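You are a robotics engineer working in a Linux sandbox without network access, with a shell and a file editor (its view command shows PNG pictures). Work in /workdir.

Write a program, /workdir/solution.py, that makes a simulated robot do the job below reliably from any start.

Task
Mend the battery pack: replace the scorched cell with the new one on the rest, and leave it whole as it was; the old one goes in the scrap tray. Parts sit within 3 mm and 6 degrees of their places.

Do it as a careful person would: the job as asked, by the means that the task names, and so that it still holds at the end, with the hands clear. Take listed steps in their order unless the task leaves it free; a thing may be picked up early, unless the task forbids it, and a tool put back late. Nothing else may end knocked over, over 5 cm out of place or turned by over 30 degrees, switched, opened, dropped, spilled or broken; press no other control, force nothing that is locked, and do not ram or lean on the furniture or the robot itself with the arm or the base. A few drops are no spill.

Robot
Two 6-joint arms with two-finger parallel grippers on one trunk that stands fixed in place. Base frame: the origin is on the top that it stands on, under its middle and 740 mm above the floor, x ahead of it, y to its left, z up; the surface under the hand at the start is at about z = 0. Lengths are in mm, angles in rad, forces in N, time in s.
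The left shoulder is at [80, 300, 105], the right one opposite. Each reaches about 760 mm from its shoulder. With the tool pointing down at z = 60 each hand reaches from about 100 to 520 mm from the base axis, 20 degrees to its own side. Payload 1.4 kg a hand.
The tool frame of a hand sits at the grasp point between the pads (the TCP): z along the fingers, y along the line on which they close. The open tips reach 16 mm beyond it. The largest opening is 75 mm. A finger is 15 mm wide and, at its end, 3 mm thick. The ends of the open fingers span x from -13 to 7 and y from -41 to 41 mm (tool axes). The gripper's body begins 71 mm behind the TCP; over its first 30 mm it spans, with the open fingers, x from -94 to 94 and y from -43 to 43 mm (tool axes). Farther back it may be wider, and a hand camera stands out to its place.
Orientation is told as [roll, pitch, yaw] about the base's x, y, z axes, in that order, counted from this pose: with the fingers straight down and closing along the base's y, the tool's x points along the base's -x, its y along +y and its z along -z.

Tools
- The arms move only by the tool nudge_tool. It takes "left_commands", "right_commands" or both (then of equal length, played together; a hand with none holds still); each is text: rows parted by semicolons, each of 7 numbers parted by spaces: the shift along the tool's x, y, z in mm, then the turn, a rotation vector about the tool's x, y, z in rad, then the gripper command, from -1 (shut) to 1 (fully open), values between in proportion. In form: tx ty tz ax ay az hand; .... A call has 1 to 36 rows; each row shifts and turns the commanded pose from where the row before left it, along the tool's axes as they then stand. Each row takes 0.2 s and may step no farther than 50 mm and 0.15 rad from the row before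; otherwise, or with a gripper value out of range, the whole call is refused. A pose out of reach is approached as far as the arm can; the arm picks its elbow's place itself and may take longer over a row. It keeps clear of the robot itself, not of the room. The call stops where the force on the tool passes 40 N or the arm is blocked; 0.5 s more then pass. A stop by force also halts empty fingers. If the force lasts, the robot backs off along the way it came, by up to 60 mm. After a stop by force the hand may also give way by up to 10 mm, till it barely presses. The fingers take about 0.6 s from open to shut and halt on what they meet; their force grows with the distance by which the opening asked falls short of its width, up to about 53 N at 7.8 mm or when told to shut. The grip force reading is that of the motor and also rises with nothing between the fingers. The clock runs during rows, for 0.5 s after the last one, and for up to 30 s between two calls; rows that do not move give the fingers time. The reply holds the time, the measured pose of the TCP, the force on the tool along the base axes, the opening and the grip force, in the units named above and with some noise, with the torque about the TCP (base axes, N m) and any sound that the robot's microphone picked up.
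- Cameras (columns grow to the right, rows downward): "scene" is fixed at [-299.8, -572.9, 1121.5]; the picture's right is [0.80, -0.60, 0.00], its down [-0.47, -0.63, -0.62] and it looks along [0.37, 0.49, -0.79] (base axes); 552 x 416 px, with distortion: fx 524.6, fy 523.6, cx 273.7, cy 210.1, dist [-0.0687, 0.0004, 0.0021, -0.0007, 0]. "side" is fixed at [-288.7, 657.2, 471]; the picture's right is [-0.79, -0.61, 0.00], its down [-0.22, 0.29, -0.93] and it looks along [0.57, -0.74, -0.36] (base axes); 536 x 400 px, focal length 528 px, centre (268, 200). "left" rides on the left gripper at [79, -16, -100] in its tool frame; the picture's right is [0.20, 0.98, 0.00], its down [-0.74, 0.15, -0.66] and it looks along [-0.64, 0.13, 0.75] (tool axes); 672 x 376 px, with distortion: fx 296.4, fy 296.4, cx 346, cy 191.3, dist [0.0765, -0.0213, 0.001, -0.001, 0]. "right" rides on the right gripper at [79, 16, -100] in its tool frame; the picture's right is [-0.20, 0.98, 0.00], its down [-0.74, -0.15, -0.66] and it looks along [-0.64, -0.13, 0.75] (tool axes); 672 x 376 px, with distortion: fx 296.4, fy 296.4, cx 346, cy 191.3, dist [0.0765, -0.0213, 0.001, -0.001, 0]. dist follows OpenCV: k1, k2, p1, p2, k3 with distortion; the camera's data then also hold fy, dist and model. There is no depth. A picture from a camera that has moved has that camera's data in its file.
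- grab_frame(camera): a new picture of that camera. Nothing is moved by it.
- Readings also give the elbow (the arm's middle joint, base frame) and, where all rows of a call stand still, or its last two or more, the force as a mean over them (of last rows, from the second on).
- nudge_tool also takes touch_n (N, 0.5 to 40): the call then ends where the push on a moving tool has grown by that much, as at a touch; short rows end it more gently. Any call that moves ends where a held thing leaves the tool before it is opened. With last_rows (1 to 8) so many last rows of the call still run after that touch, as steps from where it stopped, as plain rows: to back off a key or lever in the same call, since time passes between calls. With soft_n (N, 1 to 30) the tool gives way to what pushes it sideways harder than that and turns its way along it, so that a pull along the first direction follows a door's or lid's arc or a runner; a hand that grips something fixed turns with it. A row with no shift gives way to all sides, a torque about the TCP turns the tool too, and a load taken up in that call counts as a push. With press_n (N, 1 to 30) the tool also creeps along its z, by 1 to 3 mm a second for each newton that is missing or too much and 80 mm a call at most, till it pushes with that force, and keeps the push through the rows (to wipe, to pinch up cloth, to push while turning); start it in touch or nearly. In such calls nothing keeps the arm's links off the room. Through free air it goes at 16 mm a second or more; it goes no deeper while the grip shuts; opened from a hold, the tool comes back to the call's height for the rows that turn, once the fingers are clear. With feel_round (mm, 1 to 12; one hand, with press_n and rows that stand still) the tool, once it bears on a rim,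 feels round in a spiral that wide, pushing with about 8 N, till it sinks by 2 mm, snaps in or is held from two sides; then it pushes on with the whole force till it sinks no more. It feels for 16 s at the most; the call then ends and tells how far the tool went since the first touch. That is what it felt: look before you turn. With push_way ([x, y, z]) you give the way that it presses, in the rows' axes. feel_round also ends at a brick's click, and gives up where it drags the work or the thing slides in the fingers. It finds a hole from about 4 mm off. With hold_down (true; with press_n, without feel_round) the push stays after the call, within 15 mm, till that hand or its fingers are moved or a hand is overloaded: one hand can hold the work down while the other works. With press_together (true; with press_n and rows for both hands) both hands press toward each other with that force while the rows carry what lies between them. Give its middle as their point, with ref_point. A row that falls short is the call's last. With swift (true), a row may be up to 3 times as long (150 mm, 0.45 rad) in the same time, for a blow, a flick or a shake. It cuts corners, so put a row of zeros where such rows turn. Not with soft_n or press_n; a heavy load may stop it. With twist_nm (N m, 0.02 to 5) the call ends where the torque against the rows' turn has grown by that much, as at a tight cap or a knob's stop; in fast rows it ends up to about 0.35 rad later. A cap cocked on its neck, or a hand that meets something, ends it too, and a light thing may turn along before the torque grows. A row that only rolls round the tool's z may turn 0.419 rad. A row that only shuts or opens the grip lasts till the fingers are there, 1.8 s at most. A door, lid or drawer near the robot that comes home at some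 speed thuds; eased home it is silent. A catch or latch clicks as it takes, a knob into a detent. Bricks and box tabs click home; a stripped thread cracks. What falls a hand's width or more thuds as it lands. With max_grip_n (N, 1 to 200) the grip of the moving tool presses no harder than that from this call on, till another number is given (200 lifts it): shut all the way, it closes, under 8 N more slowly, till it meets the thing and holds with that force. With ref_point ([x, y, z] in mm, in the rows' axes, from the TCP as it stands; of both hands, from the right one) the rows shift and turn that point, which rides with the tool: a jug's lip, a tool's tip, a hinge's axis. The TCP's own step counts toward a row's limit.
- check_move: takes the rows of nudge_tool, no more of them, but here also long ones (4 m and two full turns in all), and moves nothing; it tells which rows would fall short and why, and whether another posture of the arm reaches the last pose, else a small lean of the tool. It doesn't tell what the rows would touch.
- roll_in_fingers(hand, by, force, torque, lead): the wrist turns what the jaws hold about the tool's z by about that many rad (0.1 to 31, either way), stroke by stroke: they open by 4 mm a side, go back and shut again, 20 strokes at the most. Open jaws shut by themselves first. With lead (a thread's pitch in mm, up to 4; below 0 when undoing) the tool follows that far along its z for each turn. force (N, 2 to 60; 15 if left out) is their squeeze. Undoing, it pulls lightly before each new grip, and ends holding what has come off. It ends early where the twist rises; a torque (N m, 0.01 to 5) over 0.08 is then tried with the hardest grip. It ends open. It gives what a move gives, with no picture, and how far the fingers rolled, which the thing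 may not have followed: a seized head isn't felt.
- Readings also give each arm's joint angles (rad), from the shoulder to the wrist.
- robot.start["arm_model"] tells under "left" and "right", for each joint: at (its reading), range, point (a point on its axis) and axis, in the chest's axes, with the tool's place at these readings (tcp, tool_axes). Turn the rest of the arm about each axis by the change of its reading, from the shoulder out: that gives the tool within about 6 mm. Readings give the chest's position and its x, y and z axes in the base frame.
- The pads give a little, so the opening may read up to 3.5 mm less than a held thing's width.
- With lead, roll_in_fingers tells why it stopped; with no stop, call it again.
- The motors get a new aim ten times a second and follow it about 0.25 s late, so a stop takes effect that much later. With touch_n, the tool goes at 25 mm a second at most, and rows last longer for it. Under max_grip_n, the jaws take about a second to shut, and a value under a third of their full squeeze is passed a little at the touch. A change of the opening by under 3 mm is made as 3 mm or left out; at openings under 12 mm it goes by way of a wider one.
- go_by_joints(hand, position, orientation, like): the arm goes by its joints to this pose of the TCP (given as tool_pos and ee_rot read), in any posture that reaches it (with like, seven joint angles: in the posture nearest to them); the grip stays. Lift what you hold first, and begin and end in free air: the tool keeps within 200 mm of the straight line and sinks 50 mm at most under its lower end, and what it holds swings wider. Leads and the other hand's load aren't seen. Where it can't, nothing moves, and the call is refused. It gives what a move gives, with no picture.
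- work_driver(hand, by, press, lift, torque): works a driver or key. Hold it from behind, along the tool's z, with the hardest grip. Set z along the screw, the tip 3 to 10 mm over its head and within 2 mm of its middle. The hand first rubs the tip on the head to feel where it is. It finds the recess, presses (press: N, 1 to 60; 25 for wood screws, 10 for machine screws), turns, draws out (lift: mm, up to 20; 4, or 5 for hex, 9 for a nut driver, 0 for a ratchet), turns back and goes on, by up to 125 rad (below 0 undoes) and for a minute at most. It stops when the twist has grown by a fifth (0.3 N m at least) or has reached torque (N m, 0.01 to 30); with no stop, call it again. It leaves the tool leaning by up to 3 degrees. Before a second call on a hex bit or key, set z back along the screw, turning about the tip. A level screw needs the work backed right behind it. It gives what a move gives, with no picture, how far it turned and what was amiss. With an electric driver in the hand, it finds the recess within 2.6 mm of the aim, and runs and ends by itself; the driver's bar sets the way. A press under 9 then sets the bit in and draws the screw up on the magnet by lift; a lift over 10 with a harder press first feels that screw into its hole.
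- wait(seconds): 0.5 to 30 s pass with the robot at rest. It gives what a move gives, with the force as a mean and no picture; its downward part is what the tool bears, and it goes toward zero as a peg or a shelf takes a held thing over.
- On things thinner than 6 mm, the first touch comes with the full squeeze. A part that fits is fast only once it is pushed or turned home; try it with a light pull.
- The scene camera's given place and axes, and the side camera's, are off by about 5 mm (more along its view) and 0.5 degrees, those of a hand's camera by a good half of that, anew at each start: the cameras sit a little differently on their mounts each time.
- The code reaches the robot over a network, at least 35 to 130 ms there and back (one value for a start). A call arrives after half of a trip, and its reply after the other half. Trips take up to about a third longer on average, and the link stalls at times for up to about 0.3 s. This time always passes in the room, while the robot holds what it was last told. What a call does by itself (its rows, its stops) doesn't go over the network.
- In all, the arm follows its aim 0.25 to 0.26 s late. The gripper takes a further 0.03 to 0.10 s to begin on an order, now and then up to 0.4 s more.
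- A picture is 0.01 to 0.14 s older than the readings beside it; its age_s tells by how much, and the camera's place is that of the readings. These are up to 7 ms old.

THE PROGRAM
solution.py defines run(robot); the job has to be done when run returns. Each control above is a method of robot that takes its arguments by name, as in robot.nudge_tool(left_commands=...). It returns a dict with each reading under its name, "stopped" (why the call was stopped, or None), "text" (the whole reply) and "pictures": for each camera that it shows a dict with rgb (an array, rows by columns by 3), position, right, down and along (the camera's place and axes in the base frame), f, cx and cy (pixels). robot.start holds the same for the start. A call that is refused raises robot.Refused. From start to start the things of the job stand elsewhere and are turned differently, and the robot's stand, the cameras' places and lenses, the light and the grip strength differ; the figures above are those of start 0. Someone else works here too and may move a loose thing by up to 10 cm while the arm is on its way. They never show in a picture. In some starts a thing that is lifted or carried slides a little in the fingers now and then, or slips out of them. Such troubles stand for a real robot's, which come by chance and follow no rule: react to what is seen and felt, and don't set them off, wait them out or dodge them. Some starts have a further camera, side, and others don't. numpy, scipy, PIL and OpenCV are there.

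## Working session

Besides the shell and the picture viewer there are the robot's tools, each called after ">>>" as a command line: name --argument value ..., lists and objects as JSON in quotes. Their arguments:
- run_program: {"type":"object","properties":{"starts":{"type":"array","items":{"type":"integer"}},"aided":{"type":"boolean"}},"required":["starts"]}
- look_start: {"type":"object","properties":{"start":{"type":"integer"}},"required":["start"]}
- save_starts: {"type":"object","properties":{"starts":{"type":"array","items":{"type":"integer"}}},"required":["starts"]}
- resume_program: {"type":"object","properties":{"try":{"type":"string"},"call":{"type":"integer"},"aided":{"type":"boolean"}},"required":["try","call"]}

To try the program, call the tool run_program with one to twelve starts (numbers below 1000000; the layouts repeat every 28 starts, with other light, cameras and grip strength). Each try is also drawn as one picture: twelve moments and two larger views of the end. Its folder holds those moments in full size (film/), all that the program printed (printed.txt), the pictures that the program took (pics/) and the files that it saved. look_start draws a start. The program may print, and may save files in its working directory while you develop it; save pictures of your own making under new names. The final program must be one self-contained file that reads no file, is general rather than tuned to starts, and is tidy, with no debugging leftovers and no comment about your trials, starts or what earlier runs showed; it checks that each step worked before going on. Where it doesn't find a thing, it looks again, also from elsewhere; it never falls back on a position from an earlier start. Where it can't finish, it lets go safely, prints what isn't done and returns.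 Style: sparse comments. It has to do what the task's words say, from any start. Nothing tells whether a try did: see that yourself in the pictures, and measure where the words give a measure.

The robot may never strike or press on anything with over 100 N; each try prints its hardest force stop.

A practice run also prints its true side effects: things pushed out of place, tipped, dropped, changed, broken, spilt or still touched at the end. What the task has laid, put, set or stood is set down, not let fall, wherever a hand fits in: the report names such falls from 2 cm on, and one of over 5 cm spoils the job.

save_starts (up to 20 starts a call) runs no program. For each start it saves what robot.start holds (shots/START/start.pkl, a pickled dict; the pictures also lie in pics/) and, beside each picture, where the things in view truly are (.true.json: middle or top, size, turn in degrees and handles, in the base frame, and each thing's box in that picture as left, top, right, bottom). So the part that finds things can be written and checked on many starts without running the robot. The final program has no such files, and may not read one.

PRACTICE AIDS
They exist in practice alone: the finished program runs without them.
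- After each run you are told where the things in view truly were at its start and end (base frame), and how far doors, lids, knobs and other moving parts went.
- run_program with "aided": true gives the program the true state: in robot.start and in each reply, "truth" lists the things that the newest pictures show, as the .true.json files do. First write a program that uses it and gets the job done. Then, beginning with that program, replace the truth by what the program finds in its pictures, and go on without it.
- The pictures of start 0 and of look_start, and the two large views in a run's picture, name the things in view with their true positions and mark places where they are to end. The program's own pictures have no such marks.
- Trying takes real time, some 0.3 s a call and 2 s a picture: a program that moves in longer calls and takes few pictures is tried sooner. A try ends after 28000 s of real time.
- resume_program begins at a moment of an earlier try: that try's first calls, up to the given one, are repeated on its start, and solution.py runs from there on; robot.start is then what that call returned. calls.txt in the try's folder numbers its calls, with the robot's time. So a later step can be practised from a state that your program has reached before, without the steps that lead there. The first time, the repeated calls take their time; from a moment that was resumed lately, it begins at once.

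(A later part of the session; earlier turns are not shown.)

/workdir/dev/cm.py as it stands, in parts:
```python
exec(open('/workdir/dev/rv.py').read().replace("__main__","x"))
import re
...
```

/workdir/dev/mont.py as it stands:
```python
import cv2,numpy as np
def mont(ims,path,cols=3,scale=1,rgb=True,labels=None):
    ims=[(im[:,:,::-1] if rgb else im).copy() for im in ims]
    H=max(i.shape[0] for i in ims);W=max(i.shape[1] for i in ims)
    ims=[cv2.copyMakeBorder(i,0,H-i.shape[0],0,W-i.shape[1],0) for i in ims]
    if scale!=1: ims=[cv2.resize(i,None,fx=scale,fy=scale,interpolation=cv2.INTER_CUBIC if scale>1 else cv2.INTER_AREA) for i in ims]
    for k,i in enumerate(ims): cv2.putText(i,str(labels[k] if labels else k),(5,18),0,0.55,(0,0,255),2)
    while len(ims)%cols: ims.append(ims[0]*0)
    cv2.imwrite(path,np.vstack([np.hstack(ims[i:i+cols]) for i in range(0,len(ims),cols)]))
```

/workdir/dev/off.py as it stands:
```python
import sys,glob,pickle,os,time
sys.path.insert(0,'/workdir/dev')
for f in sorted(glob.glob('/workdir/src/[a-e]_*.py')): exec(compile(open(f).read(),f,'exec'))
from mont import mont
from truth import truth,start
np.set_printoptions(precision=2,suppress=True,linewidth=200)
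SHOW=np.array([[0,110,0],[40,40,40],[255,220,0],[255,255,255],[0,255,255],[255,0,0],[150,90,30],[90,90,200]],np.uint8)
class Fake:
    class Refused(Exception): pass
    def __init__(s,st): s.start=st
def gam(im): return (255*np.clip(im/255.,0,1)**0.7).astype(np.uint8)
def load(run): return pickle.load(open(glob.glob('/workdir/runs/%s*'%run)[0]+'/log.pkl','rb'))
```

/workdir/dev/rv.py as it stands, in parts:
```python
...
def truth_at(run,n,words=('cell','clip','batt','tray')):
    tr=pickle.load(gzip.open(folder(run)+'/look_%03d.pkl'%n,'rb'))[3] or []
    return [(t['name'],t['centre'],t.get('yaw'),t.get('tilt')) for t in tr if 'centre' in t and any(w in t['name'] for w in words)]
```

```bash
cd /workdir && cat src/e_scene.py; cat dev/tail.py
```

```text
# ---------------------------------------------------------------- keeping track of things

ON_TABLE = np.array([60, 60, 0.2, 1e-3, 1e-3, 0.5])
SEATED = np.array([0.2, 0.2, 0.2, 2e-3, 1e-3, 1e-3])
IN_HAND = np.array([3, 1, 3, 0.03, 0.06, 0.03])
FINGER_EDGES = np.array([[(7, 2.45, 11), (7.1, 6.15, -11.3)], [(7.05, 5.8, -11.3), (6.8, 20.2, -45)],
                         [(-35.3, 0, -25), (-13.9, 0, 5)]])
GAINS = np.diag([0, 0.9, 1.5, 1.2, 1.5, 1.5, 1.5, 0]) - 0.5
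GAINS[:, TABLE], GAINS[TABLE], GAINS[:, HIDDEN] = -1, 0, 0
GAINS[DARK, WHITE], GAINS[RED, BROWN] = 0, 0.6
CELL_SIZE, MAP_CORNER = 5, np.array([-150, -750])
MAP = np.moveaxis(np.mgrid[:220, :300, :1], 0, -1)[:, :, 0] * CELL_SIZE + [*MAP_CORNER, 0]


def on_map(layer, points):
    index = np.clip(np.round((points[..., :2] - MAP_CORNER) / CELL_SIZE).astype(int), 0, np.array(layer.shape) - 1)
    return layer[index[..., 0], index[..., 1]]


def distance_to(region):
    return ndimage.distance_transform_edt(~region) * CELL_SIZE if region.any() else np.full(region.shape, 1e3)


def paint(canvas, points, colour):
    """Fills the outline of points, given in the camera's axes, in a picture of half the size."""
    if (points[:, 2] > 10).any():
        cv2.fillConvexPoly(canvas, cv2.convexHull(np.int32(project(points) * 4)), int(colour), shift=3)


class Scene:
    """One Kalman filter over the poses of all parts and the calibrations of both arms."""

    def __init__(self, arms):
        self.arms = arms
        rolls = [turn(X, a * np.pi / 2) for a in (0, 1, -1, 2)]
        self.shell = Part('pack', SHELL, (YELLOW, WHITE, TEAL), depth=1.5, handle=LID_SEAT, weight=2.5)
        self.plug = Part('connector', PLUG)
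        self.lid = Part('lid', LID, (WHITE, DARK), rolls, depth=1.5)
        self.clips = [Part('clip', CLIP, (YELLOW,), rolls[:2] + rolls[3:] + [turn(Y, np.pi / 2)], depth=7)
                      for _ in range(2)]
        self.cells = [Part('cell', cell_solids(TEAL)) for _ in range(3)]
        self.old = Part('scorched cell', cell_solids(BROWN), (BROWN,), play=(1, 1, 20, 60, 60, 1), weight=0.45)
        self.new = Part('new cell', cell_solids(TEAL), (TEAL,), play=(1, 1, 20, 60, 60, 1), weight=0.45)
        self.tray = Part('scrap tray', TRAY, (RED,), blur=3)
        self.parts = [self.shell, self.plug, self.tray, *self.cells, self.old, self.new, self.lid, *self.clips]
        size = 0
        for thing in arms + self.parts:
            thing.slot = slice(size, size + (30 if thing in arms else 6))
            size = thing.slot.stop
        self.zero = np.zeros(size)
        self.P = np.diag(np.r_[CALIBRATION_SPREAD, CALIBRATION_SPREAD, self.zero[60:]] ** 2)
        self.postures = {arm: arm.q for arm in arms}
        for part, seat in zip([self.lid] + self.clips, [LID_SEAT] + CLIP_SEATS):
            part.parent, part.local, part.seat = self.shell, seat, seat
            self.P[part.slot, part.slot] = np.diag((SEATED * (1 if part is self.lid else 3)) ** 2)
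        self.bare, self.ever_bare, self.bulky = (np.zeros(MAP.shape[:2], bool) for _ in range(3))
        self.from_tall, self.whim = distance_to(self.bulky), 0

    def pose(self, thing, x=None):
        x = self.zero if x is None else x
        if isinstance(thing, Part):
            return self.pose(thing.parent, x) @ thing.local @ twist(x[thing.slot])
        return np.eye(4) if thing is None else thing.pose(change=x[thing.slot])

    def camera(self, view, x=None):
        arm, change = view.arm, (self.zero if x is None else x)[view.arm.slot]
        return arm.pose(view.q, view.gap, change) @ arm.mount @ twist((arm.calibration + change)[MOUNT])

    def known(self):
        return [part for part in self.parts if part.local is not None
                and not (isinstance(part.parent, Part) and part.parent.local is None)]

    def load(self, arm):
        return next((part for part in self.parts if part.parent is arm), None)

    def root(self, part):
        return part.parent if isinstance(part.parent, Part) else part

    def carrier(self, part):
        return self.root(part).parent

    def shake(self, part, size):
        """Allows for the part having slid on the table by about `size` mm."""
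        self.P = self.loosened(part, size * np.array([1, 1, 0, 0, 0, 0.01]), np.eye(4))

    def family(self, root):
        return [root] + [part for part in self.parts if part.parent is root]

    @contextlib.contextmanager
    def supposing(self, part, pose):
        before, part.parent, part.local = (part.parent, part.local), None, pose
        yield
        part.parent, part.local = before

    def loosened(self, part, spread, axes):
        """The covariance with the part's pose less sure by `spread`, given in those axes."""
        turned = np.kron(np.eye(2), self.pose(part)[:3, :3].T @ axes[:3, :3]) * spread
        P = self.P.copy()
        P[part.slot, part.slot] += turned @ turned.T
        return P

    def put(self, part, parent, local, spread):
        """Starts the part afresh at a pose in its parent, with a spread in the parent's axes."""
        part.parent, part.local, part.seen = parent, local, None
        self.P[part.slot] = self.P[:, part.slot] = 0
        self.P = self.loosened(part, spread, self.pose(parent))

    def hand_over(self, part, parent, spread):
        self.put(part, parent, inverse(self.pose(parent)) @ self.pose(part), spread)

    def commit(self, x, P):
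        for arm in self.arms:
            arm.calibration = arm.calibration + x[arm.slot]
        for part in self.known():
            part.local = part.local @ twist(x[part.slot])
        self.P = (P + P.T) / 2

    def age(self, arm, q):
        """Lets the posture-bound joint errors fade with the way that the arm has gone."""
        kept = 0.97 * np.exp(-norm(q - self.postures[arm]) / 0.6)
        self.postures[arm] = q
        rows = np.arange(len(self.zero))[arm.slot][DRIFT]
        arm.calibration[DRIFT] *= kept
        self.P[rows] *= kept
        self.P[:, rows] *= kept
        self.P[rows, rows] += (1 - kept ** 2) * CALIBRATION_SPREAD[DRIFT] ** 2

    def edges(self, view, parts, x):
        """Points on the parts' edges that should show as a change of colour: owner, place, normal, colours."""
        to_camera = inverse(self.camera(view, x))
        solids = [(part, solid, T, inverse(T)) for part in self.known() for T in [to_camera @ self.pose(part, x)]
                  for solid in part.solids]
        colours = np.array([TABLE] + [solid.colour for _, solid, _, _ in solids])
        rows = []
        for i, (part, solid, T, back) in enumerate(solids):
            if part in parts:
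                points, ways = solid.edges(back[:3, 3])
                rows.append(np.c_[apply(T, points), ways @ T[:3, :3].T, np.full(len(points), i + 1)])
        rows = np.vstack(rows)
        rows = rows[(rows[:, 2] > 15) & (view.colour_at(project(rows[:, :3])) != HIDDEN)
                    & (apply(inverse(to_camera), rows[:, :3])[:, 2] > 4)]
        normals = (project(rows[:, :3] + 0.1 * rows[:, 3:6]) - project(rows[:, :3]))[:, ::-1] * [1, -1]
        rows = np.c_[rows, normals / (norm(normals)[:, None] + 1e-12)]

        def beside(distance):
            ways = rays(project(rows[:, :3]) + np.reshape([-distance, distance], (2, 1, 1)) * rows[:, 7:])
            ways = ways.reshape(-1, 3).T
            depths = [solid.depths(back[:3, 3], back[:3, :3] @ ways) for _, solid, _, back in solids]
            return np.argmin([np.full(ways.shape[1], 1e9)] + depths, 0).reshape(2, -1).T

        met = beside(0.15)
        keep = (met == rows[:, 6:7]).any(1) & (colours[met[:, 0]] != colours[met[:, 1]])
        rows, sides = rows[keep], colours[met[keep]]
        keep = ((colours[beside(2.0)] == sides) & (sides != HIDDEN)).all(1)
        owners = np.array([solids[int(i) - 1][0] for i in rows[keep, 6]], object)
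        return owners, rows[keep, :3], rows[keep, 7:], sides[keep]

    def sensitivity(self, view, owners, points, normals, x):
        """How each edge point moves along its normal, in pixels, with the filter's state."""
        camera = self.camera(view, x)
        slope = np.c_[normals, -np.sum(normals * points[:, :2], 1) / points[:, 2]] * FOCUS / points[:, 2:]
        places = np.c_[apply(camera, points), np.ones(len(points))]
        levers = ((slope @ camera[:3, :3].T)[:, :, None] * places[:, None]).reshape(-1, 12)

        def motions(pose, slot):
            back = inverse(pose(x))
            return np.array([(pose(x + step) @ back - np.eye(4))[:3].ravel() / 1e-6
                             for step in np.eye(len(x))[slot] * 1e-6]).T

        J = np.zeros((len(points), len(x)))
        J[:, view.arm.slot] = -levers @ motions(lambda y: self.camera(view, y), view.arm.slot)
        for thing in self.arms + self.parts:
            moved = [part for part in self.parts if thing in (part, part.parent, self.carrier(part))] + [thing]
            rows = np.array([owner in moved for owner in owners])
            if rows.any():
                J[rows, thing.slot] += levers[rows] @ motions(lambda y: self.pose(thing, y), thing.slot)
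        return J

    def fit(self, view, edges, P, x=None, widest=14.0):
        """Fits the state to the picture's edges. Gives state, information and each part's share of found edges."""
        x = self.zero if x is None else x
        for remaining in range(5, -1, -1):
            owners, points, normals, sides = edges(x)
            if len(owners) < 10:
                return x, 0 * P, {}
            J = self.sensitivity(view, owners, points, normals, x)
            blur = np.array([getattr(owner, 'blur', 1.0) for owner in owners])
            spread = np.minimum(1.3 * np.sqrt(abs(np.sum(J @ P * J, 1))), widest)
            places, scores = view.crossings(project(points), normals, sides, int(2.5 * (spread + blur).max()))
            step = self.zero
            for narrowing in np.geomspace(1, 0.25, 7):
                scale = np.maximum(spread * narrowing, 0.7 * blur)
                shares = scores * np.exp(-0.5 * ((places - (J @ step)[:, None]) / scale[:, None]) ** 2)
                shares /= (shares.sum(1, keepdims=True) + 0.1) * (2 * scale[:, None]) ** 2
                H = J.T @ (J * shares.sum(1)[:, None])
                step = np.linalg.solve(np.eye(len(x)) + P @ H, P @ (J.T @ np.sum(shares * places, 1) + H @ x)) - x
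            x, moved = x + step, J @ step
            if remaining == 0 or (spread.max() < 2.8 and abs(moved / blur).max() < 1.5):
                break
            widest = max(2.5, min(spread.max(), widest) / 2.5)
        found = ((abs(places - moved[:, None]) < 1.3 * blur[:, None]) & (scores > 0.2)).any(1)
        quality = {}
        for owner in {None, *owners}:
            rows = (owners == owner) | (owner is None)
            if rows.sum() >= 10:
                expected, met = (normals[r].T @ normals[r] + 1.5 * np.eye(2) for r in (rows, rows & found))
                quality[owner] = np.linalg.eigvals(np.linalg.solve(expected, met)).real.min()
        return x, H, quality

    def accept(self, view, fitted, P):
        x, H, quality = fitted
        P = np.linalg.solve(np.eye(len(x)) + P @ H, P)
        # The linear model is off in proportion to the angles that are still unknown.
        self.commit(x, P + np.diag(P.diagonal()) * 2 * P.diagonal()[view.arm.slot][OFFSETS].max())
        for part in self.parts:
            if quality.get(part, 0) > 0.45:
                part.seen = view
                if part.parent is self.shell:
                    self.shell.seen = view

    def finger_edges(self, view, x):
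        to_camera = inverse(self.camera(view, x)) @ view.arm.pose(view.q, view.gap, x[view.arm.slot])
        lines = FINGER_EDGES[:3 if view.width > 20 else 2] + [0, view.width / 2, 0]
        lines = apply(to_camera, np.vstack([lines, lines[:, ::-1] * [1, -1, 1]]))
        points = np.linspace(lines[:, 0], lines[:, 1], 12)[1:-1].reshape(-1, 3)
        normals = np.tile(np.diff(project(lines), axis=1)[:, 0, ::-1] * [1, -1], (10, 1))
        normals /= norm(normals)[:, None]
        behind = view.colour_at(project(points) + 14 * normals)
        keep = (behind == TABLE) | (behind == WHITE)
        return np.full(keep.sum(), view.arm), points[keep], normals[keep], np.c_[0 * behind + DARK, behind][keep]

    def prepare(self, view):
        """Checks the camera's mount against the empty fingers, then blanks out both arms."""
        arm = view.arm
        if not self.load(arm):
            fitted = self.fit(view, lambda x: self.finger_edges(view, x), self.P)
            if fitted[2].get(None, 0) > 0.6:
                self.accept(view, fitted, self.P)
        balls = arm.other.spheres()
        balls[:, :3] = apply(inverse(self.camera(view)), balls[:, :3])
        tips = [inverse(arm.mount @ twist(change))[:3, 3] for change in (arm.calibration[MOUNT], np.zeros(6))]
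        view.hide(balls, project(tips[0]) - project(tips[1]))

    def guesses(self, view, root):
        """Poses on the table at which the thing covers a blob of its colours well, the best first."""
        camera = self.camera(view)
        to_camera, colours = inverse(camera), view.colours[::2, ::2].copy()
        colours[(colours == TABLE) & ndimage.binary_dilation((colours != TABLE) & (colours != HIDDEN))] = HIDDEN
        shapes = [(part, solid.colour, solid.hull if part is root else apply(part.local, solid.hull))
                  for part in self.family(root) for solid in part.solids]
        for part in set(self.known()) - set(self.family(root)):
            for solid in part.solids:
                if solid.colour in root.marks:
                    paint(colours, apply(to_camera @ self.pose(part), solid.hull), HIDDEN)
        radius = norm(root.hull).max()

        def score(T, share=False):
            canvas = np.zeros_like(colours)
            for _, colour, hull in shapes:
                paint(canvas, apply(to_camera @ T, hull), colour)
            gains = GAINS[canvas[canvas > 0], colours[canvas > 0]]
            return gains.sum() / (len(gains) + 10 if share else 1)

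        def climb(best, T):
            for size in (16, 16, 8, 8, 4, 2):
                for step in (shift(size), shift(y=size), turn(Z, 0.7 * size / radius)):
                    for move in (step, inverse(step)):
                        upright = shift(*T[:3, 3]) @ turn(Z, heading(T))
                        moved = upright @ move @ inverse(upright) @ T
                        best, T = max((best, T), (score(moved), moved), key=lambda option: option[0])
            return best, T

        blobs = []
        for colour in root.marks:
            _, _, stats, centres = cv2.connectedComponentsWithStats(np.uint8(colours == colour))
            for area, centre in zip(stats[1:, 4], centres[1:]):
                way = camera[:3, :3] @ rays(2 * centre)
                area *= (2 * (camera[2, 3] - 15) / way[2] / FOCUS) ** 2
                if way[2] < -0.25 and 120 < area < 6 * radius ** 2:
                    blobs.append((area * GAINS[colour, colour], colour, way))
        turns = np.arange(-np.pi, np.pi, min(0.4, 12 / radius))
        if root.local is not None and radius > 50:
            turns = heading(root.local) + turns[abs(turns) < np.pi / 2]
        found = []
        for rest, (_, colour, way) in itertools.product(root.rests, sorted(blobs, key=lambda b: -b[0])[:5]):
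            options = []
            for part in {part for part, shade, _ in shapes if shade == colour}:
                anchor = np.vstack([hull for p, shade, hull in shapes if p is part and shade == colour]).mean(0)
                for angle in turns:
                    T = turn(Z, angle) @ root.resting(rest)
                    point = apply(T, anchor)
                    T = shift(*(camera[:3, 3] + way * (point[2] - camera[2, 3]) / way[2] - point)) @ T
                    options.append((score(T), T))
            found += [climb(*option) for option in sorted(options, key=lambda option: -option[0])[:2]]
        found = [(score(T, True), T) for _, T in sorted(found, key=lambda option: -option[0])[:4]]
        return [option for option in found if option[0] > 0.15]

    def track(self, view, root, insist):
        """Follows a thing and what sits in it; if it has moved and is wanted, finds it anew."""
        def edges(x):
            return self.edges(view, self.family(root), x)

        def attempt(P, x=None):
            fitted = self.fit(view, edges, P, x)
            if fitted[2].get(None, 0) > 0.55:
                self.accept(view, fitted, P)
                return True

        def starts():
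            if before is not None:
                yield before, 2 * IN_HAND if root.parent else ON_TABLE * root.play
            if root.parent is None:
                root.local = before
                yield from ((T, ON_TABLE * root.play) for _, T in self.guesses(view, root))

        before, sure = root.local, self.P.copy()
        if before is not None and attempt(sure) or not insist:
            return
        for start, spread in starts():
            self.put(root, root.parent, start, spread)
            x, H, quality = fitted = self.fit(view, edges, self.P, widest=9)
            if quality.get(None, 0) > 0.62:
                if before is not None:
                    change = x.copy()
                    change[root.slot] = offset(before, start @ twist(x[root.slot]))
                    x = np.linalg.solve(np.eye(len(x)) + sure @ H, sure @ H @ change)
                    root.local = before
                    if change @ H @ (change - x) < 50 and attempt(sure, x):
                        return
                root.local = start
                return self.accept(view, fitted, self.P)
        root.local, self.P = before, sure

    def observe(self, view, wanted=()):
        """Takes in a picture that has just been taken."""
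        self.age(view.arm, view.q)
        self.prepare(view)
        if self.load(view.arm):
            self.P = self.loosened(self.load(view.arm), IN_HAND / 3, view.arm.pose())
        for part in sorted(self.parts, key=lambda part: part.parent is not view.arm):
            if not isinstance(part.parent, Part) and (part in wanted or part.local is not None):
                self.track(view, part, part in wanted or part.parent is view.arm)

    def chart(self, view):
        """Notes where the view shows bare table, and where something large."""
        camera = self.camera(view)
        points = apply(inverse(camera), MAP)
        steepness = camera[2, 3] / norm(points)
        colours = np.where((points[..., 2] > 30) & (steepness > 0.3), view.colour_at(project(points)), HIDDEN)
        patches, _ = ndimage.label(ndimage.binary_opening(colours == TABLE, np.ones((3, 3))))
        bare = (patches > 0) & (np.bincount(patches.ravel())[patches] > 300)
        taken = ndimage.binary_opening(~bare & (colours != HIDDEN), np.ones((2, 2)))
        self.bare = self.bare & ~(taken & (steepness > 0.65)) | bare
        self.ever_bare |= bare
        pale = taken & (colours != RED) & (colours != BROWN)
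        self.bulky |= (distance_to(distance_to(~pale) > 45) < 65) & pale
        tall = self.bulky & ~self.ever_bare & (self.distances(self.known()) > 40)
        self.from_tall = distance_to(tall) - distance_to(~tall)

    def distances(self, parts):
        """The map of distances to those of the parts that are not carried."""
        covered = np.zeros(MAP.shape[:2], np.uint8)
        for part in parts:
            if not self.carrier(part):
                corners = (apply(self.pose(part), part.hull)[:, :2] - MAP_CORNER) / CELL_SIZE
                cv2.fillConvexPoly(covered, cv2.convexHull(np.int32(np.round(corners[:, ::-1]))), 1)
        return distance_to(covered > 0)




# ======== debug tail
import gzip, pickle, time, copy, glob, traceback, io
RESUME = None
class Spy:
    def __init__(s, robot): s.r = robot; s.start = robot.start; s.Refused = robot.Refused; s.n = 0; s.t = 0; s.log = []; s.truth = None
    def __getattr__(s, k):
        if k.startswith('__') or k == 'r': raise AttributeError(k)
        def call(**kw):
            s.n += 1; out = getattr(s.r, k)(**kw); s.t = out.get('t', s.t)
            if out.get('truth'): s.truth = out['truth']
            if out.get('stopped') or out.get('heard') or 'out of reach' in out['text']: note('  !', k, out.get('stopped'), out.get('heard'), 'REACH' * ('out of reach' in out['text']))
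            s.log.append((s.n, k, kw, {a: b for a, b in out.items() if a not in ('pictures',)}))
            if k == 'grab_frame': s.pic = out['pictures'][kw['camera']]
            return out
        return call
NOTES = []
def note(*a): NOTES.append('%3d %5.1f ' % (SPY.n, SPY.t) + ' '.join(str(x) for x in a))
def freeze(job):
    class P(pickle.Pickler):
        def persistent_id(s, o): return 'robot' if isinstance(o, Spy) else ('view' if isinstance(o, View) else None)
        def reducer_override(s, o):
            return (str, ('CLASS' + o.__name__,)) if False else NotImplemented
    def plain(o, memo):
        if id(o) in memo: return ('ref', memo[id(o)])
        if isinstance(o, (Spy, View)): return ('x', type(o).__name__)
        if isinstance(o, (Job, Scene, Arm, Part)):
            memo[id(o)] = k = len(memo); return ('obj', k, type(o).__name__, {a: plain(b, memo) for a, b in vars(o).items() if a not in ('solids', 'hull', 'rests', 'marks', 'play', 'blur', 'depth', 'handle')})
        if isinstance(o, (list, set, tuple)): return (type(o).__name__, [plain(x, memo) for x in o])
        if isinstance(o, dict): return ('dict', [(plain(a, memo), plain(b, memo)) for a, b in o.items()])
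        return ('v', copy.deepcopy(o))
    return plain(job, {})
def thaw(data, job, robot):
    objs = {}; arms = iter(job.arms); sc = job.scene
    def which(name, d):
        if name == 'Job': return job
        if name == 'Scene': return sc
        if name == 'Arm': return job.arms[d['name'][1] == 'right']
        return next(p for p in sc.parts if p.slot == d['slot'][1])
    def un(t):
        if t[0] == 'ref': return objs[t[1]]
        if t[0] == 'x': return robot if t[1] == 'Spy' else 'view'
        if t[0] == 'obj':
            objs[t[1]] = o = which(t[2], t[3])
            for a, b in t[3].items(): setattr(o, a, un(b))
            return o
        if t[0] in ('list', 'set', 'tuple'): return {'list': list, 'set': set, 'tuple': tuple}[t[0]](un(x) for x in t[1])
        if t[0] == 'dict': return {un(a): un(b) for a, b in t[1]}
        return t[1]
    return un(data)
def overlay(S, v, sc=1.3):
    im = cv2.resize((255 * np.clip(v.rgb / 255., 0, 1) ** 0.7).astype(np.uint8), None, fx=sc, fy=sc, interpolation=cv2.INTER_CUBIC)
    o, p, n, sd = S.edges(v, S.known(), S.zero)
    if len(o):
        pl, s = v.crossings(project(p), n, sd, 4); ok = ((abs(pl) < 1.3) & (s > .2)).any(1)
        for u, k in zip(project(p), ok): cv2.circle(im, tuple(np.round(((u + .5) * sc - .5) * 8).astype(int)), 7, (0, 0, 255) if k else (255, 0, 255), -1, cv2.LINE_AA, 3)
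    return im
def vs_truth(S, truth=None, only=None):
    out = []; truth = [t for t in truth or SPY.truth or [] if 'centre' in t]
    for p, name in [(S.lid, 'battery lid'), (S.clips[0], 'lid clip'), (S.clips[1], 'lid clip'), (S.old, 'scorched cell'), (S.new, 'cell'), (S.cells[0], 'cell')]:
        ts = [t for t in truth if t['name'] == name]
        if p in S.known() and ts and (only is None or p in only):
            T = S.pose(p); t = min(ts, key=lambda t: norm(T[:3, 3] - t['centre']))
            out.append('%s(%.0f,%.0f,%.0f|%.0f)' % (p.name[:3], *(T[:3, 3] - t['centre']), (np.degrees(heading(T)) - t['yaw'] + 90) % 180 - 90))
    return ' '.join(out)
def brief(x):
    if isinstance(x, (Part, Arm)): return x.name
    if isinstance(x, np.ndarray) and x.shape == (4, 4): return 'T(%.0f,%.0f,%.0f|%.0f,t%.0f)' % (*x[:3, 3], np.degrees(heading(x)), min(np.degrees(tilt(x)), 180 - np.degrees(tilt(x))))
    if isinstance(x, (int, float)): return '%.4g' % x
    return '.'
def traced(cls, name, after=None):
    f = getattr(cls, name)
    def g(s, *a, **k):
        if not after: note(name, *map(brief, a))
        out = f(s, *a, **k)
        if after: after(s, out, *a)
        return out
    setattr(cls, name, g)
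def instrument():
    for n in 'survey find inspect hover descend close_on release pick hold_down pull_out lay_down park lower press_in recover'.split():
        if hasattr(Job, n): traced(Job, n)
    traced(Job, 'misfit', lambda s, out, *a: note('  misfit', out.ravel().round(1)))
    traced(Arm, 'settle', lambda s, out, goal, *a: note('  settle', out, (s.pose() - goal)[:3, 3].round(1), np.degrees(offset(goal, s.pose())[3:]).round(1)))
    traced(Arm, 'push', lambda s, out, f, *a: note('  push', s.name[0], round(f), s.pose()[:3, 3].round(1), 'F', np.round(SPY.log[-1][3][s.name + '_force']), 'other z %.1f' % s.other.pose()[2, 3], np.round(SPY.log[-1][3][s.other.name + '_force'])))
    traced(Arm, 'grip', lambda s, out, o: note('  grip', s.name[0], round(o), s.width))
    look, step, accept = Job.look, Job.next_step, Scene.accept
    Q = []
    def acc(s, view, fitted, P):
        if not any(isinstance(k, Arm) for k in fitted[2]): Q.append('%s %.2f' % ('+'.join(k.name[:4] for k in s.parts if k in fitted[2]), fitted[2].get(None, 0)))
        return accept(s, view, fitted, P)
    def look2(s, arm, wanted=(), pictures=None):
        n = SPY.n + (pictures is None)
        pictures = pictures or s.robot.grab_frame(camera=arm.name)['pictures']
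        pickle.dump((freeze(s), arm.name, pictures[arm.name], SPY.truth), gzip.open('look_%03d.pkl' % n, 'wb', 1))
        S = s.scene; Q.clear(); root = S.root(wanted[0]) if wanted else S.shell; rel = lambda: inverse(arm.pose()) @ S.pose(root) if root.local is not None else np.eye(4)
        before = rel(); t = time.process_time(); v = look(s, arm, wanted, pictures); d = offset(before, rel())
        note('  look', arm.name[0], root.name, 'OK' if root.seen is v else 'MISS', d[:3].round(1), np.degrees(d[3:]).round(1), '; '.join(Q), '%.1fs' % (time.process_time() - t), vs_truth(S, None, [S.load(arm), root] + [S.lid if S.lid.parent is S.shell else S.cells[0]] * (root is S.shell)))
        if S.known():
            im = overlay(S, v); cv2.putText(im, '%d %s %s' % (n, root.name, 'OK' if root.seen is v else 'MISS'), (8, 22), 0, .7, (255, 255, 0), 2); cv2.imwrite('ov_%03d.jpg' % n, im[..., ::-1])
        return v
    def step2(s):
        out = step(s); note('STEP', out and out[0]); pickle.dump(freeze(s), gzip.open('step_%03d.pkl' % SPY.n, 'wb', 1)); return out
    Job.look, Job.next_step, Scene.accept = look2, step2, acc
    init = Setback.__init__
    Setback.__init__ = lambda s, *a: (note('SETBACK', *a), init(s, *a))[1]
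def run(robot):
    global SPY
    np.set_printoptions(precision=2, suppress=True, linewidth=200)
    SPY = Spy(robot); instrument()
    try:
        if RESUME:
            folder, SPY.n = RESUME; SPY.start = pickle.load(open('/workdir/runs/%s/start.pkl' % folder, 'rb'))
            job = Job(SPY); thaw(pickle.load(gzip.open('/workdir/runs/%s/step_%03d.pkl' % RESUME, 'rb')), job, SPY)
            pickle.dump(SPY.start, open('start.pkl', 'wb')); job.work()
        else:
            pickle.dump(robot.start, open('start.pkl', 'wb')); Job(SPY).run()
    except Exception:
        print(traceback.format_exc()[-900:])
    finally:
        open('notes.txt', 'w').write('\n'.join(NOTES) + '\n'); pickle.dump(SPY.log, open('calls.pkl', 'wb'))
```

```bash
cd /workdir && cat dev/rv.py dev/n.sh dev/p2.py; ls runs | tail -12; ls dev
```

```text
# helpers to look into a run
import sys,glob,pickle,os,time
sys.path.insert(0,'/workdir/dev')
for f in sorted(glob.glob('/workdir/src/[a-g]_*.py')): exec(compile(open(f).read(),f,'exec'))
exec(open('/workdir/dev/tail.py').read())
from mont import mont
np.set_printoptions(precision=2,suppress=True,linewidth=200)
def folder(run): return sorted(glob.glob('/workdir/runs/%s*'%run))[0]
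def calls(run): return {n:(k,kw,out) for n,k,kw,out in pickle.load(open(folder(run)+'/calls.pkl','rb'))}
class Fake:
    class Refused(Exception): pass
    def __init__(s,st): s.start=st
def blank(run): R=Fake(pickle.load(open(folder(run)+'/start.pkl','rb'))); return Job(R)
def at_look(run,n):
    J=blank(run); st,name,pic,tr=pickle.load(gzip.open(folder(run)+'/look_%03d.pkl'%n,'rb')); thaw(st,J,J.robot); a=J.arms[name=='right']
    return J,J.scene,View(pic,a),tr
def at_step(run,n):
    J=blank(run); thaw(pickle.load(gzip.open(folder(run)+'/step_%03d.pkl'%n,'rb')),J,J.robot); return J
def ovs(run,ns,cols=2,sc=1): mont([cv2.imread(folder(run)+'/ov_%03d.jpg'%n)[...,::-1] for n in ns],'/workdir/v/a.png',cols,sc)
if __name__=='__main__' and len(sys.argv)>2: ns=eval(sys.argv[2]); ovs(sys.argv[1],ns,2 if len(ns)<=6 else 3,1 if len(ns)<=6 else .7)
def extra(o): return [l[:330] for l in o['text'].split('\n') if not l.startswith(('left_','right_','chest','t:'))]
def replay(run):
    """aim (as the rows add up from the last known pose) and reading per call"""
    C=calls(run); J=blank(run)
    for n,(k,kw,o) in C.items():
        if k=='nudge_tool' or k=='go_by_joints': yield n,k,kw,o,J.arms[('right_commands' in kw) or kw.get('hand')=='right']
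def truth_at(run,n,words=('cell','clip','batt','tray')):
    tr=pickle.load(gzip.open(folder(run)+'/look_%03d.pkl'%n,'rb'))[3] or []
    return [(t['name'],t['centre'],t.get('yaw'),t.get('tilt')) for t in tr if 'centre' in t and any(w in t['name'] for w in words)]
#!/bin/bash
# n.sh RUNFOLDER FROM TO
awk -v a=$2 -v b=$3 '$1>=a && $1<=b' /workdir/runs/$1/notes.txt | grep -v " descend\| find \| STEP\| hover" | sed 's/  */ /g; s/\[ /[/g; s/ [0-9.]*s $//' | cut -c1-${4:-150}
# kinematic dry run of the task logic
exec(open('/workdir/dev/p1.py').read().split("if __name__")[0].replace("exec(open('/workdir/dev/off.py').read().replace('[a-e]_','[a-f]_'))","exec(open('/workdir/dev/off.py').read().replace('[a-e]_','[a-g]_'))"))
import traceback
ROWS=[0]; LOG=[]
def follow(s,path,pace=30,free=True):
    P=[s.pose(q)[:3,3] for q in [s.q]+list(path)]; ROWS[0]+=norm(np.diff(P,axis=0)).sum()/pace+6; s.q=path[-1].copy(); s.width=s.held_width or s.opening
Arm.follow=follow
Arm.send=lambda s,*a,**k:None
Arm.settle=lambda s,*a,**k:True
def dip(s,d,rows=3): s.q=s.q+np.eye(6)[1]*d/-jacobian(s.side,s.q)[2,1]
Arm.dip=dip
def push(s,f,q=None,rows=3):
    if f>14: s.q=s.joints(raised(s.pose(),9))
    if f<-20: s.sounds='snap'
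Arm.push=push
def grip(s,o): s.opening=o; s.width=o or s.expect; s.held_width=0 if o else s.width
Arm.grip=grip
Arm.reset_aim=lambda s:setattr(s,'in_step',True)
g0=Job.close_on
def grasp(s,arm,part,g,o): arm.expect=part.width(g)-1; LOG.append('%s:%s%s'%(part.name[:3],arm.name[0],ang(g).replace(',+0)',')').replace(',-0)',')'))); g0(s,arm,part,g,o)
Job.close_on=grasp
l0=Job.lay_down
def lay(s,arm,base,seat): T=s.scene.pose(base)@seat; LOG.append('>%.0f,%.0f|%.0f'%(*T[:2,3],np.degrees(heading(T)))); l0(s,arm,base,seat)
Job.lay_down=lay
def look(s,arm,wanted=()):
    for p in wanted: s.scene.root(p).seen=1
    return 1
Job.look=look
def inspect(s):
    S=s.scene; s.view_of(S.pose(S.shell)[:3,3],[]); order=list(RNG.permutation(4)); f=np.pi*RNG.integers(2)
    for c,i in zip([S.old]+S.cells,order): c.seat=BAYS[i]@turn(Z,f); S.put(c,S.shell,c.seat,SEATED)
    S.new.seat=S.old.seat
Job.inspect=inspect
Job.survey=lambda s,*a:None
p0=Space.path
def path(s,goal):
    t=time.time(); p=p0(s,goal); w=max(s.cost(q) for q in p)
    if time.time()-t>.5 or w>2.5: LOG.append('[path %.1fs %.1f]'%(time.time()-t,w))
    return p
Space.path=path
for s in eval(sys.argv[1]):
    RNG=np.random.default_rng(s+(int(sys.argv[2]) if len(sys.argv)>2 else 0)); S=fake(s); J=Job(Fake(start(s))); J.scene,J.arms=S,S.arms; LOG.clear(); ROWS[0]=0; t=time.time()
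    for p in S.parts: p.seen=1
    try: J.work()
    except Exception: print(traceback.format_exc()[-700:])
    print(s,'%.0fs cpu, %.0fs moving'%(time.time()-t,ROWS[0]*.2),' '.join(LOG))
027_start1
028_start16
029_start1
030_start0
030_start2
030_start3
030_start4
030_start5
030_start6
030_start8
030_start9
031_start16
cal.py
cm.py
data.py
e1.py
e10.py
e11.py
e12.py
e13.py
e14.py
e15.py
e2.py
e3.py
e4.py
e5.py
e6.py
e7.py
e8.py
e9.py
ed.py
exp.py
f1.py
f2.py
f3.py
g1.py
g2.py
g3.py
geo.py
h1.py
h2.py
h3.py
h4.py
h5.py
h6.py
h7.py
h8.py
id1.py
id2.py
id3.py
k1.py
kin.py
lay.py
lib0.py
mont.py
n.sh
off.py
p1.py
p2.py
p3.py
p4.py
pics.py
plot.py
rv.py
sph.py
src_bak1
sv.py
t1.pkl
t1.py
t2.pkl
t2.py
t3.py
t4.py
tail.py
truth.py
vis0.py
```

```bash
cd /workdir && grep -n "SETBACK\|STEP" runs/030_start2/notes.txt | cut -c1-110; dev/n.sh 030_start2 170 330 170
```

```text
12: 22  66.9 STEP bring the pack within reach of both hands
31: 37 107.2 STEP take off a clip
61: 64 147.4 STEP put the clip aside
69: 73 163.7 STEP take off a clip
82: 81 176.6 SETBACK the holding fingers slid off
85: 83 181.1 STEP take off a clip
113:109 221.1 STEP put the clip aside
121:118 237.5 STEP take off the lid
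132:127 259.4 STEP put the lid aside
140:135 270.6 STEP find the scorched cell
145:144 298.6 STEP take out the scorched cell
171:168 343.2 STEP lay the scorched cell in the tray
179:178 362.6 STEP put in the new cell
207:207 408.3 STEP put on the lid
230:228 437.3 SETBACK the lid did not go on
232:229 439.7 STEP put on the lid
246:243 458.9 STEP put on a clip
273:273 498.9 STEP put on a clip
292:291 530.1 SETBACK the pack is not where it was
294:292 532.3 STEP put on a clip
302:301 542.7 SETBACK the pack is not where it was
304:301 542.7 STEP put on a clip
313:312 556.8 SETBACK the pack has moved
315:313 558.9 STEP put on a clip
328:329 578.2 SETBACK a clip did not snap home
330:330 580.2 STEP put on a clip
343:347 601.5 SETBACK a clip did not snap home
345:348 603.5 STEP put on a clip
358:368 627.7 SETBACK a clip did not snap home
360:369 629.5 STEP put on a clip
171 352.3 look r scrap tray OK [-5.8 0.6 1.5] [0. -0.8 0.1] scor 0.70; scra 1.00; clip 0.98
173 355.9 settle True [1.2 -0.2 0.8] [0. -0.2 -0.1]
174 357.7 release right . T(390,-381,13|-122,t0) .
176 360.3 grip r 31 30.6
178 362.6 look r scorched cell OK [-1.7 0.4 3.1] [-0.1 0.3 -0.1] scra 0.93; scor 0.71; clip 0.98; clip 0.88
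178 362.6 pick new cell pack .
179 366.9 close_on left new cell T(-2,0,12|180,t0) 39.8
181 370.6 look l new cell OK [-2.1 0.8 -0.4] [0.2 -0.2 -0.4] new 0.90; clip 0.94
183 373.1 look l new cell OK [1.1 0. -0.2] [-0.1 -0.2 -0.1] new 0.91; clip 1.00
183 373.1 settle True [-0.4 -0. 1.1] [-0.1 0.3 -0.3]
184 375.2 settle True [0.7 -0.1 0.9] [-0.1 0. -0.3]
185 376.9 grip l 0 16.8
188 383.9 look l pack OK [-0.7 -0.8 1.2] [-0. 0.1 -0. ] new 0.68; pack+conn+cell 0.76; lid 0.92
190 386.2 look l pack OK [1.1 -0.4 0.4] [-0. -0.2 -0. ] new 0.90; pack+conn+cell+cell 0.67; lid 0.87
192 388.6 settle True [-0.4 0.3 -4. ] [0.1 0.7 0.2]
192 388.6 lower left new cell T(34,0,12|0,t0) 12 7
197 394.1 settle True [-0. -0.2 -0.5] [-0.7 0.2 0. ]
198 395.9 press_in left new cell T(34,0,12|0,t0) 28
200 399.4 push l -11 [230. -34.4 36.9] F [0. -2. 8.] other z 434.0 [0. 0. 2.]
201 400.6 push l -20 [230. -34.3 26.4] F [0. -2. 14.] other z 434.0 [0. -1. 2.]
202 401.8 push l -28 [229.2 -34.1 25.2] F [0. -1. 22.] other z 433.9 [0. -0. 2.]
203 403.2 push l -3 [229.7 -35. 27. ] F [-1. 0. 6.] other z 433.9 [-0. -0. 2.]
204 403.2 look l pack OK [-1.2 -0.2 -0.9] [0.1 0.2 0.1] pack+conn+cell+cell 0.63; lid 0.78
204 403.2 misfit [2.7 2. 1.5 2.7 1.9 2.1]
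204 403.2 release left pack T(34,0,12|0,t0) .
206 406.3 grip l 31 30.9
207 408.3 pick lid pack .
207 408.3 close_on left lid T(-2,0,14|180,t0) 56
209 410.5 look l lid OK [-0. 0.3 0.5] [0. -0. -0.1] lid 0.74; clip 1.00
211 412.9 look l lid OK [0.4 -0.2 0.1] [-0. -0.1 -0.1] lid 0.77
211 412.9 settle True [-0.2 0.8 0.8] [0.1 -0.3 -0.4]
213 416.0 settle True [0.2 -0.6 0.7] [0.2 -0.5 -0.1]
214 417.9 grip l 0 33.2
217 422.5 look l pack OK [0. -0.4 -0.5] [-0.1 0. -0. ] lid 0.81; pack+conn+cell+new 0.74
218 424.9 lower left lid T(0,-1,16|0,t0) 8 10
221 428.6 settle True [-0. 0.3 -0.6] [0.2 -0.1 -0. ]
222 430.4 press_in left lid T(0,-1,16|0,t0) 8
224 433.4 push l -3 [228. -6.9 38. ] F [2. 0. 2.] other z 433.9 [1. -0. 1.]
225 434.7 push l -6 [227.8 -7. 37.5] F [-0. 0. 3.] other z 433.7 [0. 0. 1.]
226 435.9 push l -8 [227.8 -6.8 35.4] F [0. -0. 4.] other z 433.7 [-0. -1. 1.]
227 437.3 push l -3 [227.9 -6.9 35.7] F [-1. 2. 2.] other z 433.7 [-0. 0. 0.]
228 437.3 look l lid OK [-0.1 -0.1 0.2] [-0.6 0.1 0. ] lid 0.82; conn 0.65
228 437.3 misfit [0.1 -0.4 4.2 0.1 -1. 5.6]
228 437.3 SETBACK the lid did not go on
228 437.3 recover
231 441.5 look l pack OK [-0.8 1. -0. ] [0.1 -0. 0.1] lid 0.82; pack+conn+cell+new 0.67
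232 443.9 lower left lid T(0,-1,16|0,t0) 8 10
233 445.5 settle True [0. -0.1 0.1] [0.3 0.1 -0.1]
234 447.3 press_in left lid T(0,-1,16|0,t0) 8
236 450.2 push l -3 [228.2 -5.5 31.9] F [0. 1. 3.] other z 433.8 [-0. -1. 0.]
237 451.4 push l -6 [228.2 -5.7 31.5] F [-0. -0. 6.] other z 433.8 [-1. -0. 1.]
238 452.7 push l -8 [228.2 -5.8 31. ] F [1. -1. 8.] other z 433.9 [1. 0. 1.]
239 454.1 push l -3 [228.4 -5.9 31.6] F [1. -1. 5.] other z 433.9 [0. -0. 2.]
240 454.1 look l lid OK [-0.1 -0. 0.1] [-0.2 0. -0. ] lid 0.77; conn 0.64
240 454.1 misfit [-0.3 -0. 1.3 -0.3 -0.4 0.1]
240 454.1 release left pack T(0,0,16|0,t0) .
242 456.8 grip l 47 47.3
243 458.9 pick clip pack .
243 458.9 close_on left clip T(-4,0,8|180,t16) 62.9
245 461.6 look l clip OK [0.5 -0.9 1. ] [-0.1 -0.2 0.1] conn+lid 0.60; scra 0.99; scor 0.67; clip 1.00
247 463.9 look l clip OK [-0.4 -0.2 -0.6] [-0.1 0.2 -0. ] scra 0.98; scor 0.96; clip 0.74
248 465.2 settle True [-1. 0.1 -0.4] [0.4 0.1 -0.2]
249 467.0 settle True [1.3 -0.3 0.4] [-0. -0.1 0.2]
250 468.7 grip l 0 40.0
253 473.6 look l pack OK [-0.2 0.7 0.4] [0.1 0.1 0.2] clip 0.81; conn+lid 0.91; scra 0.80; clip 0.97
253 473.6 lower left clip T(-104,0,15|0,t0) 22 7
262 484.0 settle True [-0.2 0.1 0.4] [0.1 -0.4 0.2]
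265 487.2 look l pack OK [0.3 -0.1 0.2] [-0. -0.2 0.1] clip 0.92; conn+lid 0.75
265 487.2 settle True [-0.3 0.6 0.2] [-0.1 -0.1 0.5]
265 487.2 press_in left clip T(-104,0,15|0,t0) 28
267 490.4 push l -11 [230.2 102.1 22.7] F [0. -0. 10.] other z 434.3 [1. -0. -0.]
268 491.6 push l -20 [229.3 103.5 21.9] F [1. 0. 18.] other z 434.3 [-0. -0. 1.]
269 492.8 ! nudge_tool None snap 
269 492.8 push l -28 [227.2 106.2 17.2] F [1. -2. 22.] other z 434.3 [0. -0. 0.]
270 494.2 push l -3 [230.4 101.6 21.3] F [-1. 1. 8.] other z 434.3 [-1. 1. 0.]
270 494.2 release left pack T(-104,0,15|0,t0) .
272 496.9 grip l 54 53.9
273 498.9 pick clip pack .
274 504.2 close_on right clip T(2,-0,9|-0,t0) 62.9
276 508.9 look r clip OK [0.9 -0.7 0.7] [-0.1 -0.3 -0.1] conn+lid+clip 0.60; scra 0.74; clip 0.94
278 511.5 look r clip OK [0.1 0. -0.9] [-0. 0. -0.] clip 0.98
278 511.5 settle True [0.1 0.7 0.5] [-0.3 0. 0.3]
279 513.7 settle True [0.3 0.4 -0.8] [-0.2 0. 0.2]
280 515.3 grip r 0 40.0
283 519.7 look r pack OK [-1.3 1.3 0.5] [0.2 0.1 0.2] clip 0.85; conn+lid+clip 0.66
283 519.7 lower right clip T(104,0,15|0,t0) 22 7
286 523.8 settle True [0.3 -0.3 -0.2] [-0.2 -0. 0. ]
289 527.2 look r pack MISS [0. -0.2 0. ] [-0. 0. -0.] clip 0.77
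291 530.1 look r pack MISS [-0. -0.2 0. ] [-0. 0. -0.] clip 0.97
291 530.1 SETBACK the pack is not where it was
291 530.1 recover
294 533.8 look r pack OK [-0.3 -0.6 0.2] [-0. 0. 0.1] clip 0.88; conn+lid+clip 0.57
294 533.8 lower right clip T(104,0,15|0,t0) 22 7
296 536.8 settle True [-0. -0.3 -0.3] [-0. 0.3 -0.6]
299 540.1 look r pack MISS [0. -0.1 -0. ] [-0. 0. -0.] clip 0.81
301 542.7 look r pack MISS [0. -0. -0.] [-0. 0. -0.] clip 0.77
301 542.7 SETBACK the pack is not where it was
301 542.7 recover
303 545.2 look r pack OK [0.2 0.8 0.4] [0.1 0. 0.1] clip 0.89; conn+lid+clip 0.62
303 545.2 lower right clip T(104,0,15|0,t0) 22 7
305 548.3 settle True [0. -0.1 -0.6] [-0.2 0.3 -0.3]
308 551.5 look r pack MISS [0. -0.1 -0.1] [-0. -0. -0.] clip 0.79
310 554.3 look r pack OK [1.1 -1.1 -0.2] [-0.1 -0.2 0. ] clip 0.80; conn+lid+clip 0.67
312 556.8 look r pack OK [-0.5 1.1 -0.4] [0. 0.1 -0.1] clip 0.72; conn+lid 0.77
312 556.8 SETBACK the pack has moved
312 556.8 recover
315 560.4 look r pack OK [-0.2 0.4 0.3] [0.1 0.1 -0.1] clip 0.71; conn+lid+clip 0.65
315 560.4 lower right clip T(104,0,15|0,t0) 22 7
320 566.8 settle True [-0.1 -0. -0.1] [0.5 -0.3 -0.3]
323 570.1 look r pack OK [-0.1 -0.7 -0.2] [0. 0.1 0.1] clip 0.75; conn+lid 0.56
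324 571.5 settle True [-0. 0.2 -0.9] [0.2 -0.1 -0. ]
324 571.5 press_in right clip T(104,0,15|0,t0) 28
326 574.4 push r -11 [228.5 -118.2 22.9] F [1. 1. 11.] other z 428.5 [-0. 1. 1.]
327 575.6 push r -20 [228.5 -118.2 22.1] F [-1. -1. 18.] other z 428.5 [-1. -1. -0.]
328 576.8 push r -28 [228.3 -118.4 20.9] F [-1. -1. 25.] other z 428.5 [-0. 0. 0.]
329 578.2 push r -3 [228.7 -118.1 22.2] F [-1. -0. 8.] other z 428.5 [0. 0. -0.]
329 578.2 SETBACK a clip did not snap home
329 578.2 recover
```

```bash
cd /workdir && python3 dev/rv.py 030_start2 "[283,289,291,312,323,265]"; python3 - <<'E'
exec(open('/workdir/dev/rv.py').read().replace("__main__","x"))
for n in (204,207,209,228,240,265,283,323,332,341,350):
    try: print(n,truth_at('030_start2',n,('cell','clip','batt')))
    except Exception as e: pass
E
dev/n.sh 030_start2 330 370 170
```

```text
204 [('battery shell', [238.0, -7.0, 8.0], -90.0, 0), ('cell', [232.0, 96.0, 12.0], -90.0, 0), ('cell', [231.0, 27.0, 12.0], -90.0, 0), ('cell', [232.0, -37.0, 20.0], -91.0, 16), ('cell', [230.0, -111.0, 12.0], -90.0, 0), ('battery lid', [133.0, -6.0, 9.0], -90.0, 0), ('lid clip', [412.0, 108.0, 13.0], -90.0, 0), ('lid clip', [232.0, -246.0, 13.0], -91.0, 0), ('scorched cell', [393.0, -378.0, 13.0], -121.0, 0)]
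209 [('battery shell', [238.0, -7.0, 8.0], -90.0, 0), ('cell', [232.0, 96.0, 12.0], -90.0, 0), ('cell', [231.0, 27.0, 12.0], -90.0, 0), ('cell', [232.0, -37.0, 21.0], -91.0, 16), ('cell', [230.0, -111.0, 12.0], -90.0, 0), ('battery lid', [133.0, -6.0, 9.0], -90.0, 0), ('lid clip', [412.0, 108.0, 13.0], -90.0, 0), ('lid clip', [232.0, -246.0, 13.0], -91.0, 0), ('scorched cell', [393.0, -378.0, 13.0], -121.0, 0)]
228 [('battery shell', [237.0, -7.0, 8.0], -90.0, 0), ('cell', [232.0, 96.0, 12.0], -90.0, 0), ('cell', [231.0, 27.0, 12.0], -90.0, 0), ('cell', [231.0, -42.0, 15.0], -90.0, 6), ('cell', [230.0, -111.0, 12.0], -90.0, 0), ('battery lid', [230.0, -7.0, 20.0], -90.0, 1), ('lid clip', [412.0, 108.0, 13.0], -90.0, 0), ('lid clip', [232.0, -246.0, 13.0], -91.0, 0), ('scorched cell', [393.0, -378.0, 13.0], -121.0, 0)]
240 [('battery shell', [237.0, -7.0, 8.0], -90.0, 0), ('cell', [232.0, 96.0, 12.0], -90.0, 0), ('cell', [231.0, 27.0, 12.0], -90.0, 0), ('cell', [231.0, -42.0, 13.0], -91.0, 2), ('cell', [230.0, -111.0, 12.0], -90.0, 0), ('battery lid', [231.0, -7.0, 16.0], -90.0, 2), ('lid clip', [412.0, 108.0, 13.0], -90.0, 0), ('lid clip', [232.0, -246.0, 13.0], -91.0, 0), ('scorched cell', [393.0, -378.0, 13.0], -121.0, 0)]
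265 [('battery shell', [237.0, -7.0, 8.0], -90.0, 0), ('cell', [232.0, 96.0, 12.0], -90.0, 0), ('cell', [231.0, 27.0, 12.0], -90.0, 0), ('cell', [231.0, -42.0, 13.0], -91.0, 2), ('cell', [230.0, -111.0, 12.0], -90.0, 0), ('battery lid', [230.0, -7.0, 16.0], -90.0, 0), ('lid clip', [231.0, 97.0, 23.0], -91.0, 1), ('lid clip', [232.0, -246.0, 13.0], -91.0, 0), ('scorched cell', [393.0, -378.0, 13.0], -121.0, 0)]
283 [('battery shell', [237.0, -6.0, 8.0], -90.0, 0), ('cell', [231.0, -41.0, 13.0], -91.0, 2), ('battery lid', [231.0, -6.0, 16.0], -91.0, 0), ('lid clip', [232.0, 98.0, 15.0], -91.0, 0), ('lid clip', [229.0, -111.0, 61.0], -90.0, 0)]
323 [('battery shell', [238.0, -6.0, 8.0], -90.0, 0), ('cell', [231.0, -41.0, 13.0], -91.0, 2), ('battery lid', [231.0, -6.0, 15.0], -90.0, 0), ('lid clip', [232.0, 98.0, 15.0], -91.0, 0), ('lid clip', [230.0, -113.0, 24.0], -89.0, 2)]
332 [('battery shell', [238.0, -6.0, 8.0], -90.0, 0), ('cell', [232.0, -41.0, 13.0], -91.0, 2), ('battery lid', [231.0, -6.0, 15.0], -90.0, 0), ('lid clip', [232.0, 98.0, 15.0], -90.0, 0), ('lid clip', [232.0, -112.0, 62.0], -88.0, 2)]
350 [('battery shell', [239.0, -7.0, 8.0], -89.0, 0), ('cell', [233.0, -42.0, 13.0], -90.0, 2), ('battery lid', [232.0, -7.0, 15.0], -89.0, 0), ('lid clip', [231.0, 97.0, 15.0], -90.0, 0), ('lid clip', [232.0, -113.0, 54.0], -89.0, 3)]
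332 581.7 look r pack OK [1.2 -0.4 -0.2] [-0.1 -0.1 0.3] clip 0.95; conn+lid+clip 0.55
332 581.7 lower right clip T(104,0,15|0,t0) 22 7
334 584.8 settle True [-0.1 0.2 0.7] [0.1 -0.6 0.1]
337 588.3 look r pack OK [-0.5 2.2 0. ] [0.1 0.1 -0.1] clip 0.81; conn+lid 0.75
342 593.8 settle False [-0.2 0.7 11.8] [-2.7 3.9 0.5]
342 593.8 press_in right clip T(104,0,15|0,t0) 28
344 597.7 push r -11 [228.4 -118.8 44.1] F [-3. 1. 15.] other z 428.6 [-0. 0. 1.]
345 598.9 push r -20 [228.3 -118.8 43.5] F [-2. 1. 24.] other z 428.4 [0. -0. 1.]
346 600.1 push r -28 [226.9 -120.7 39.9] F [-3. 1. 28.] other z 428.5 [-0. 1. 1.]
347 601.5 push r -3 [229. -118.7 43.7] F [-3. 0. 11.] other z 428.5 [-1. -0. 1.]
347 601.5 SETBACK a clip did not snap home
347 601.5 recover
350 604.9 look r pack OK [1.6 -0.5 0.1] [-0. -0. 0.7] clip 0.85; conn+lid+clip 0.61
350 604.9 lower right clip T(104,0,15|0,t0) 22 7
355 611.0 settle True [-0. -0.5 -0.2] [0.1 -0.4 0.3]
358 614.3 look r pack OK [-0.4 0.8 -0.5] [-0. -0. 0.1] clip 0.79; conn+lid 0.77
363 619.9 settle False [0. -0.4 12.6] [-3.1 4. 0.6]
363 619.9 press_in right clip T(104,0,15|0,t0) 28
365 623.8 push r -11 [230.2 -119.3 44. ] F [-2. 2. 17.] other z 428.6 [-0. 1. 0.]
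366 625.0 push r -20 [229.8 -119.8 43.2] F [-3. 2. 23.] other z 428.6 [-1. 1. -0.]
367 626.2 push r -28 [228.7 -121.4 40. ] F [-2. 3. 30.] other z 428.6 [-1. 0. 0.]
368 627.7 push r -3 [231.1 -119.5 43.9] F [-2. 0. 13.] other z 428.6 [1. 0. 1.]
368 627.7 SETBACK a clip did not snap home
368 627.7 recover
```

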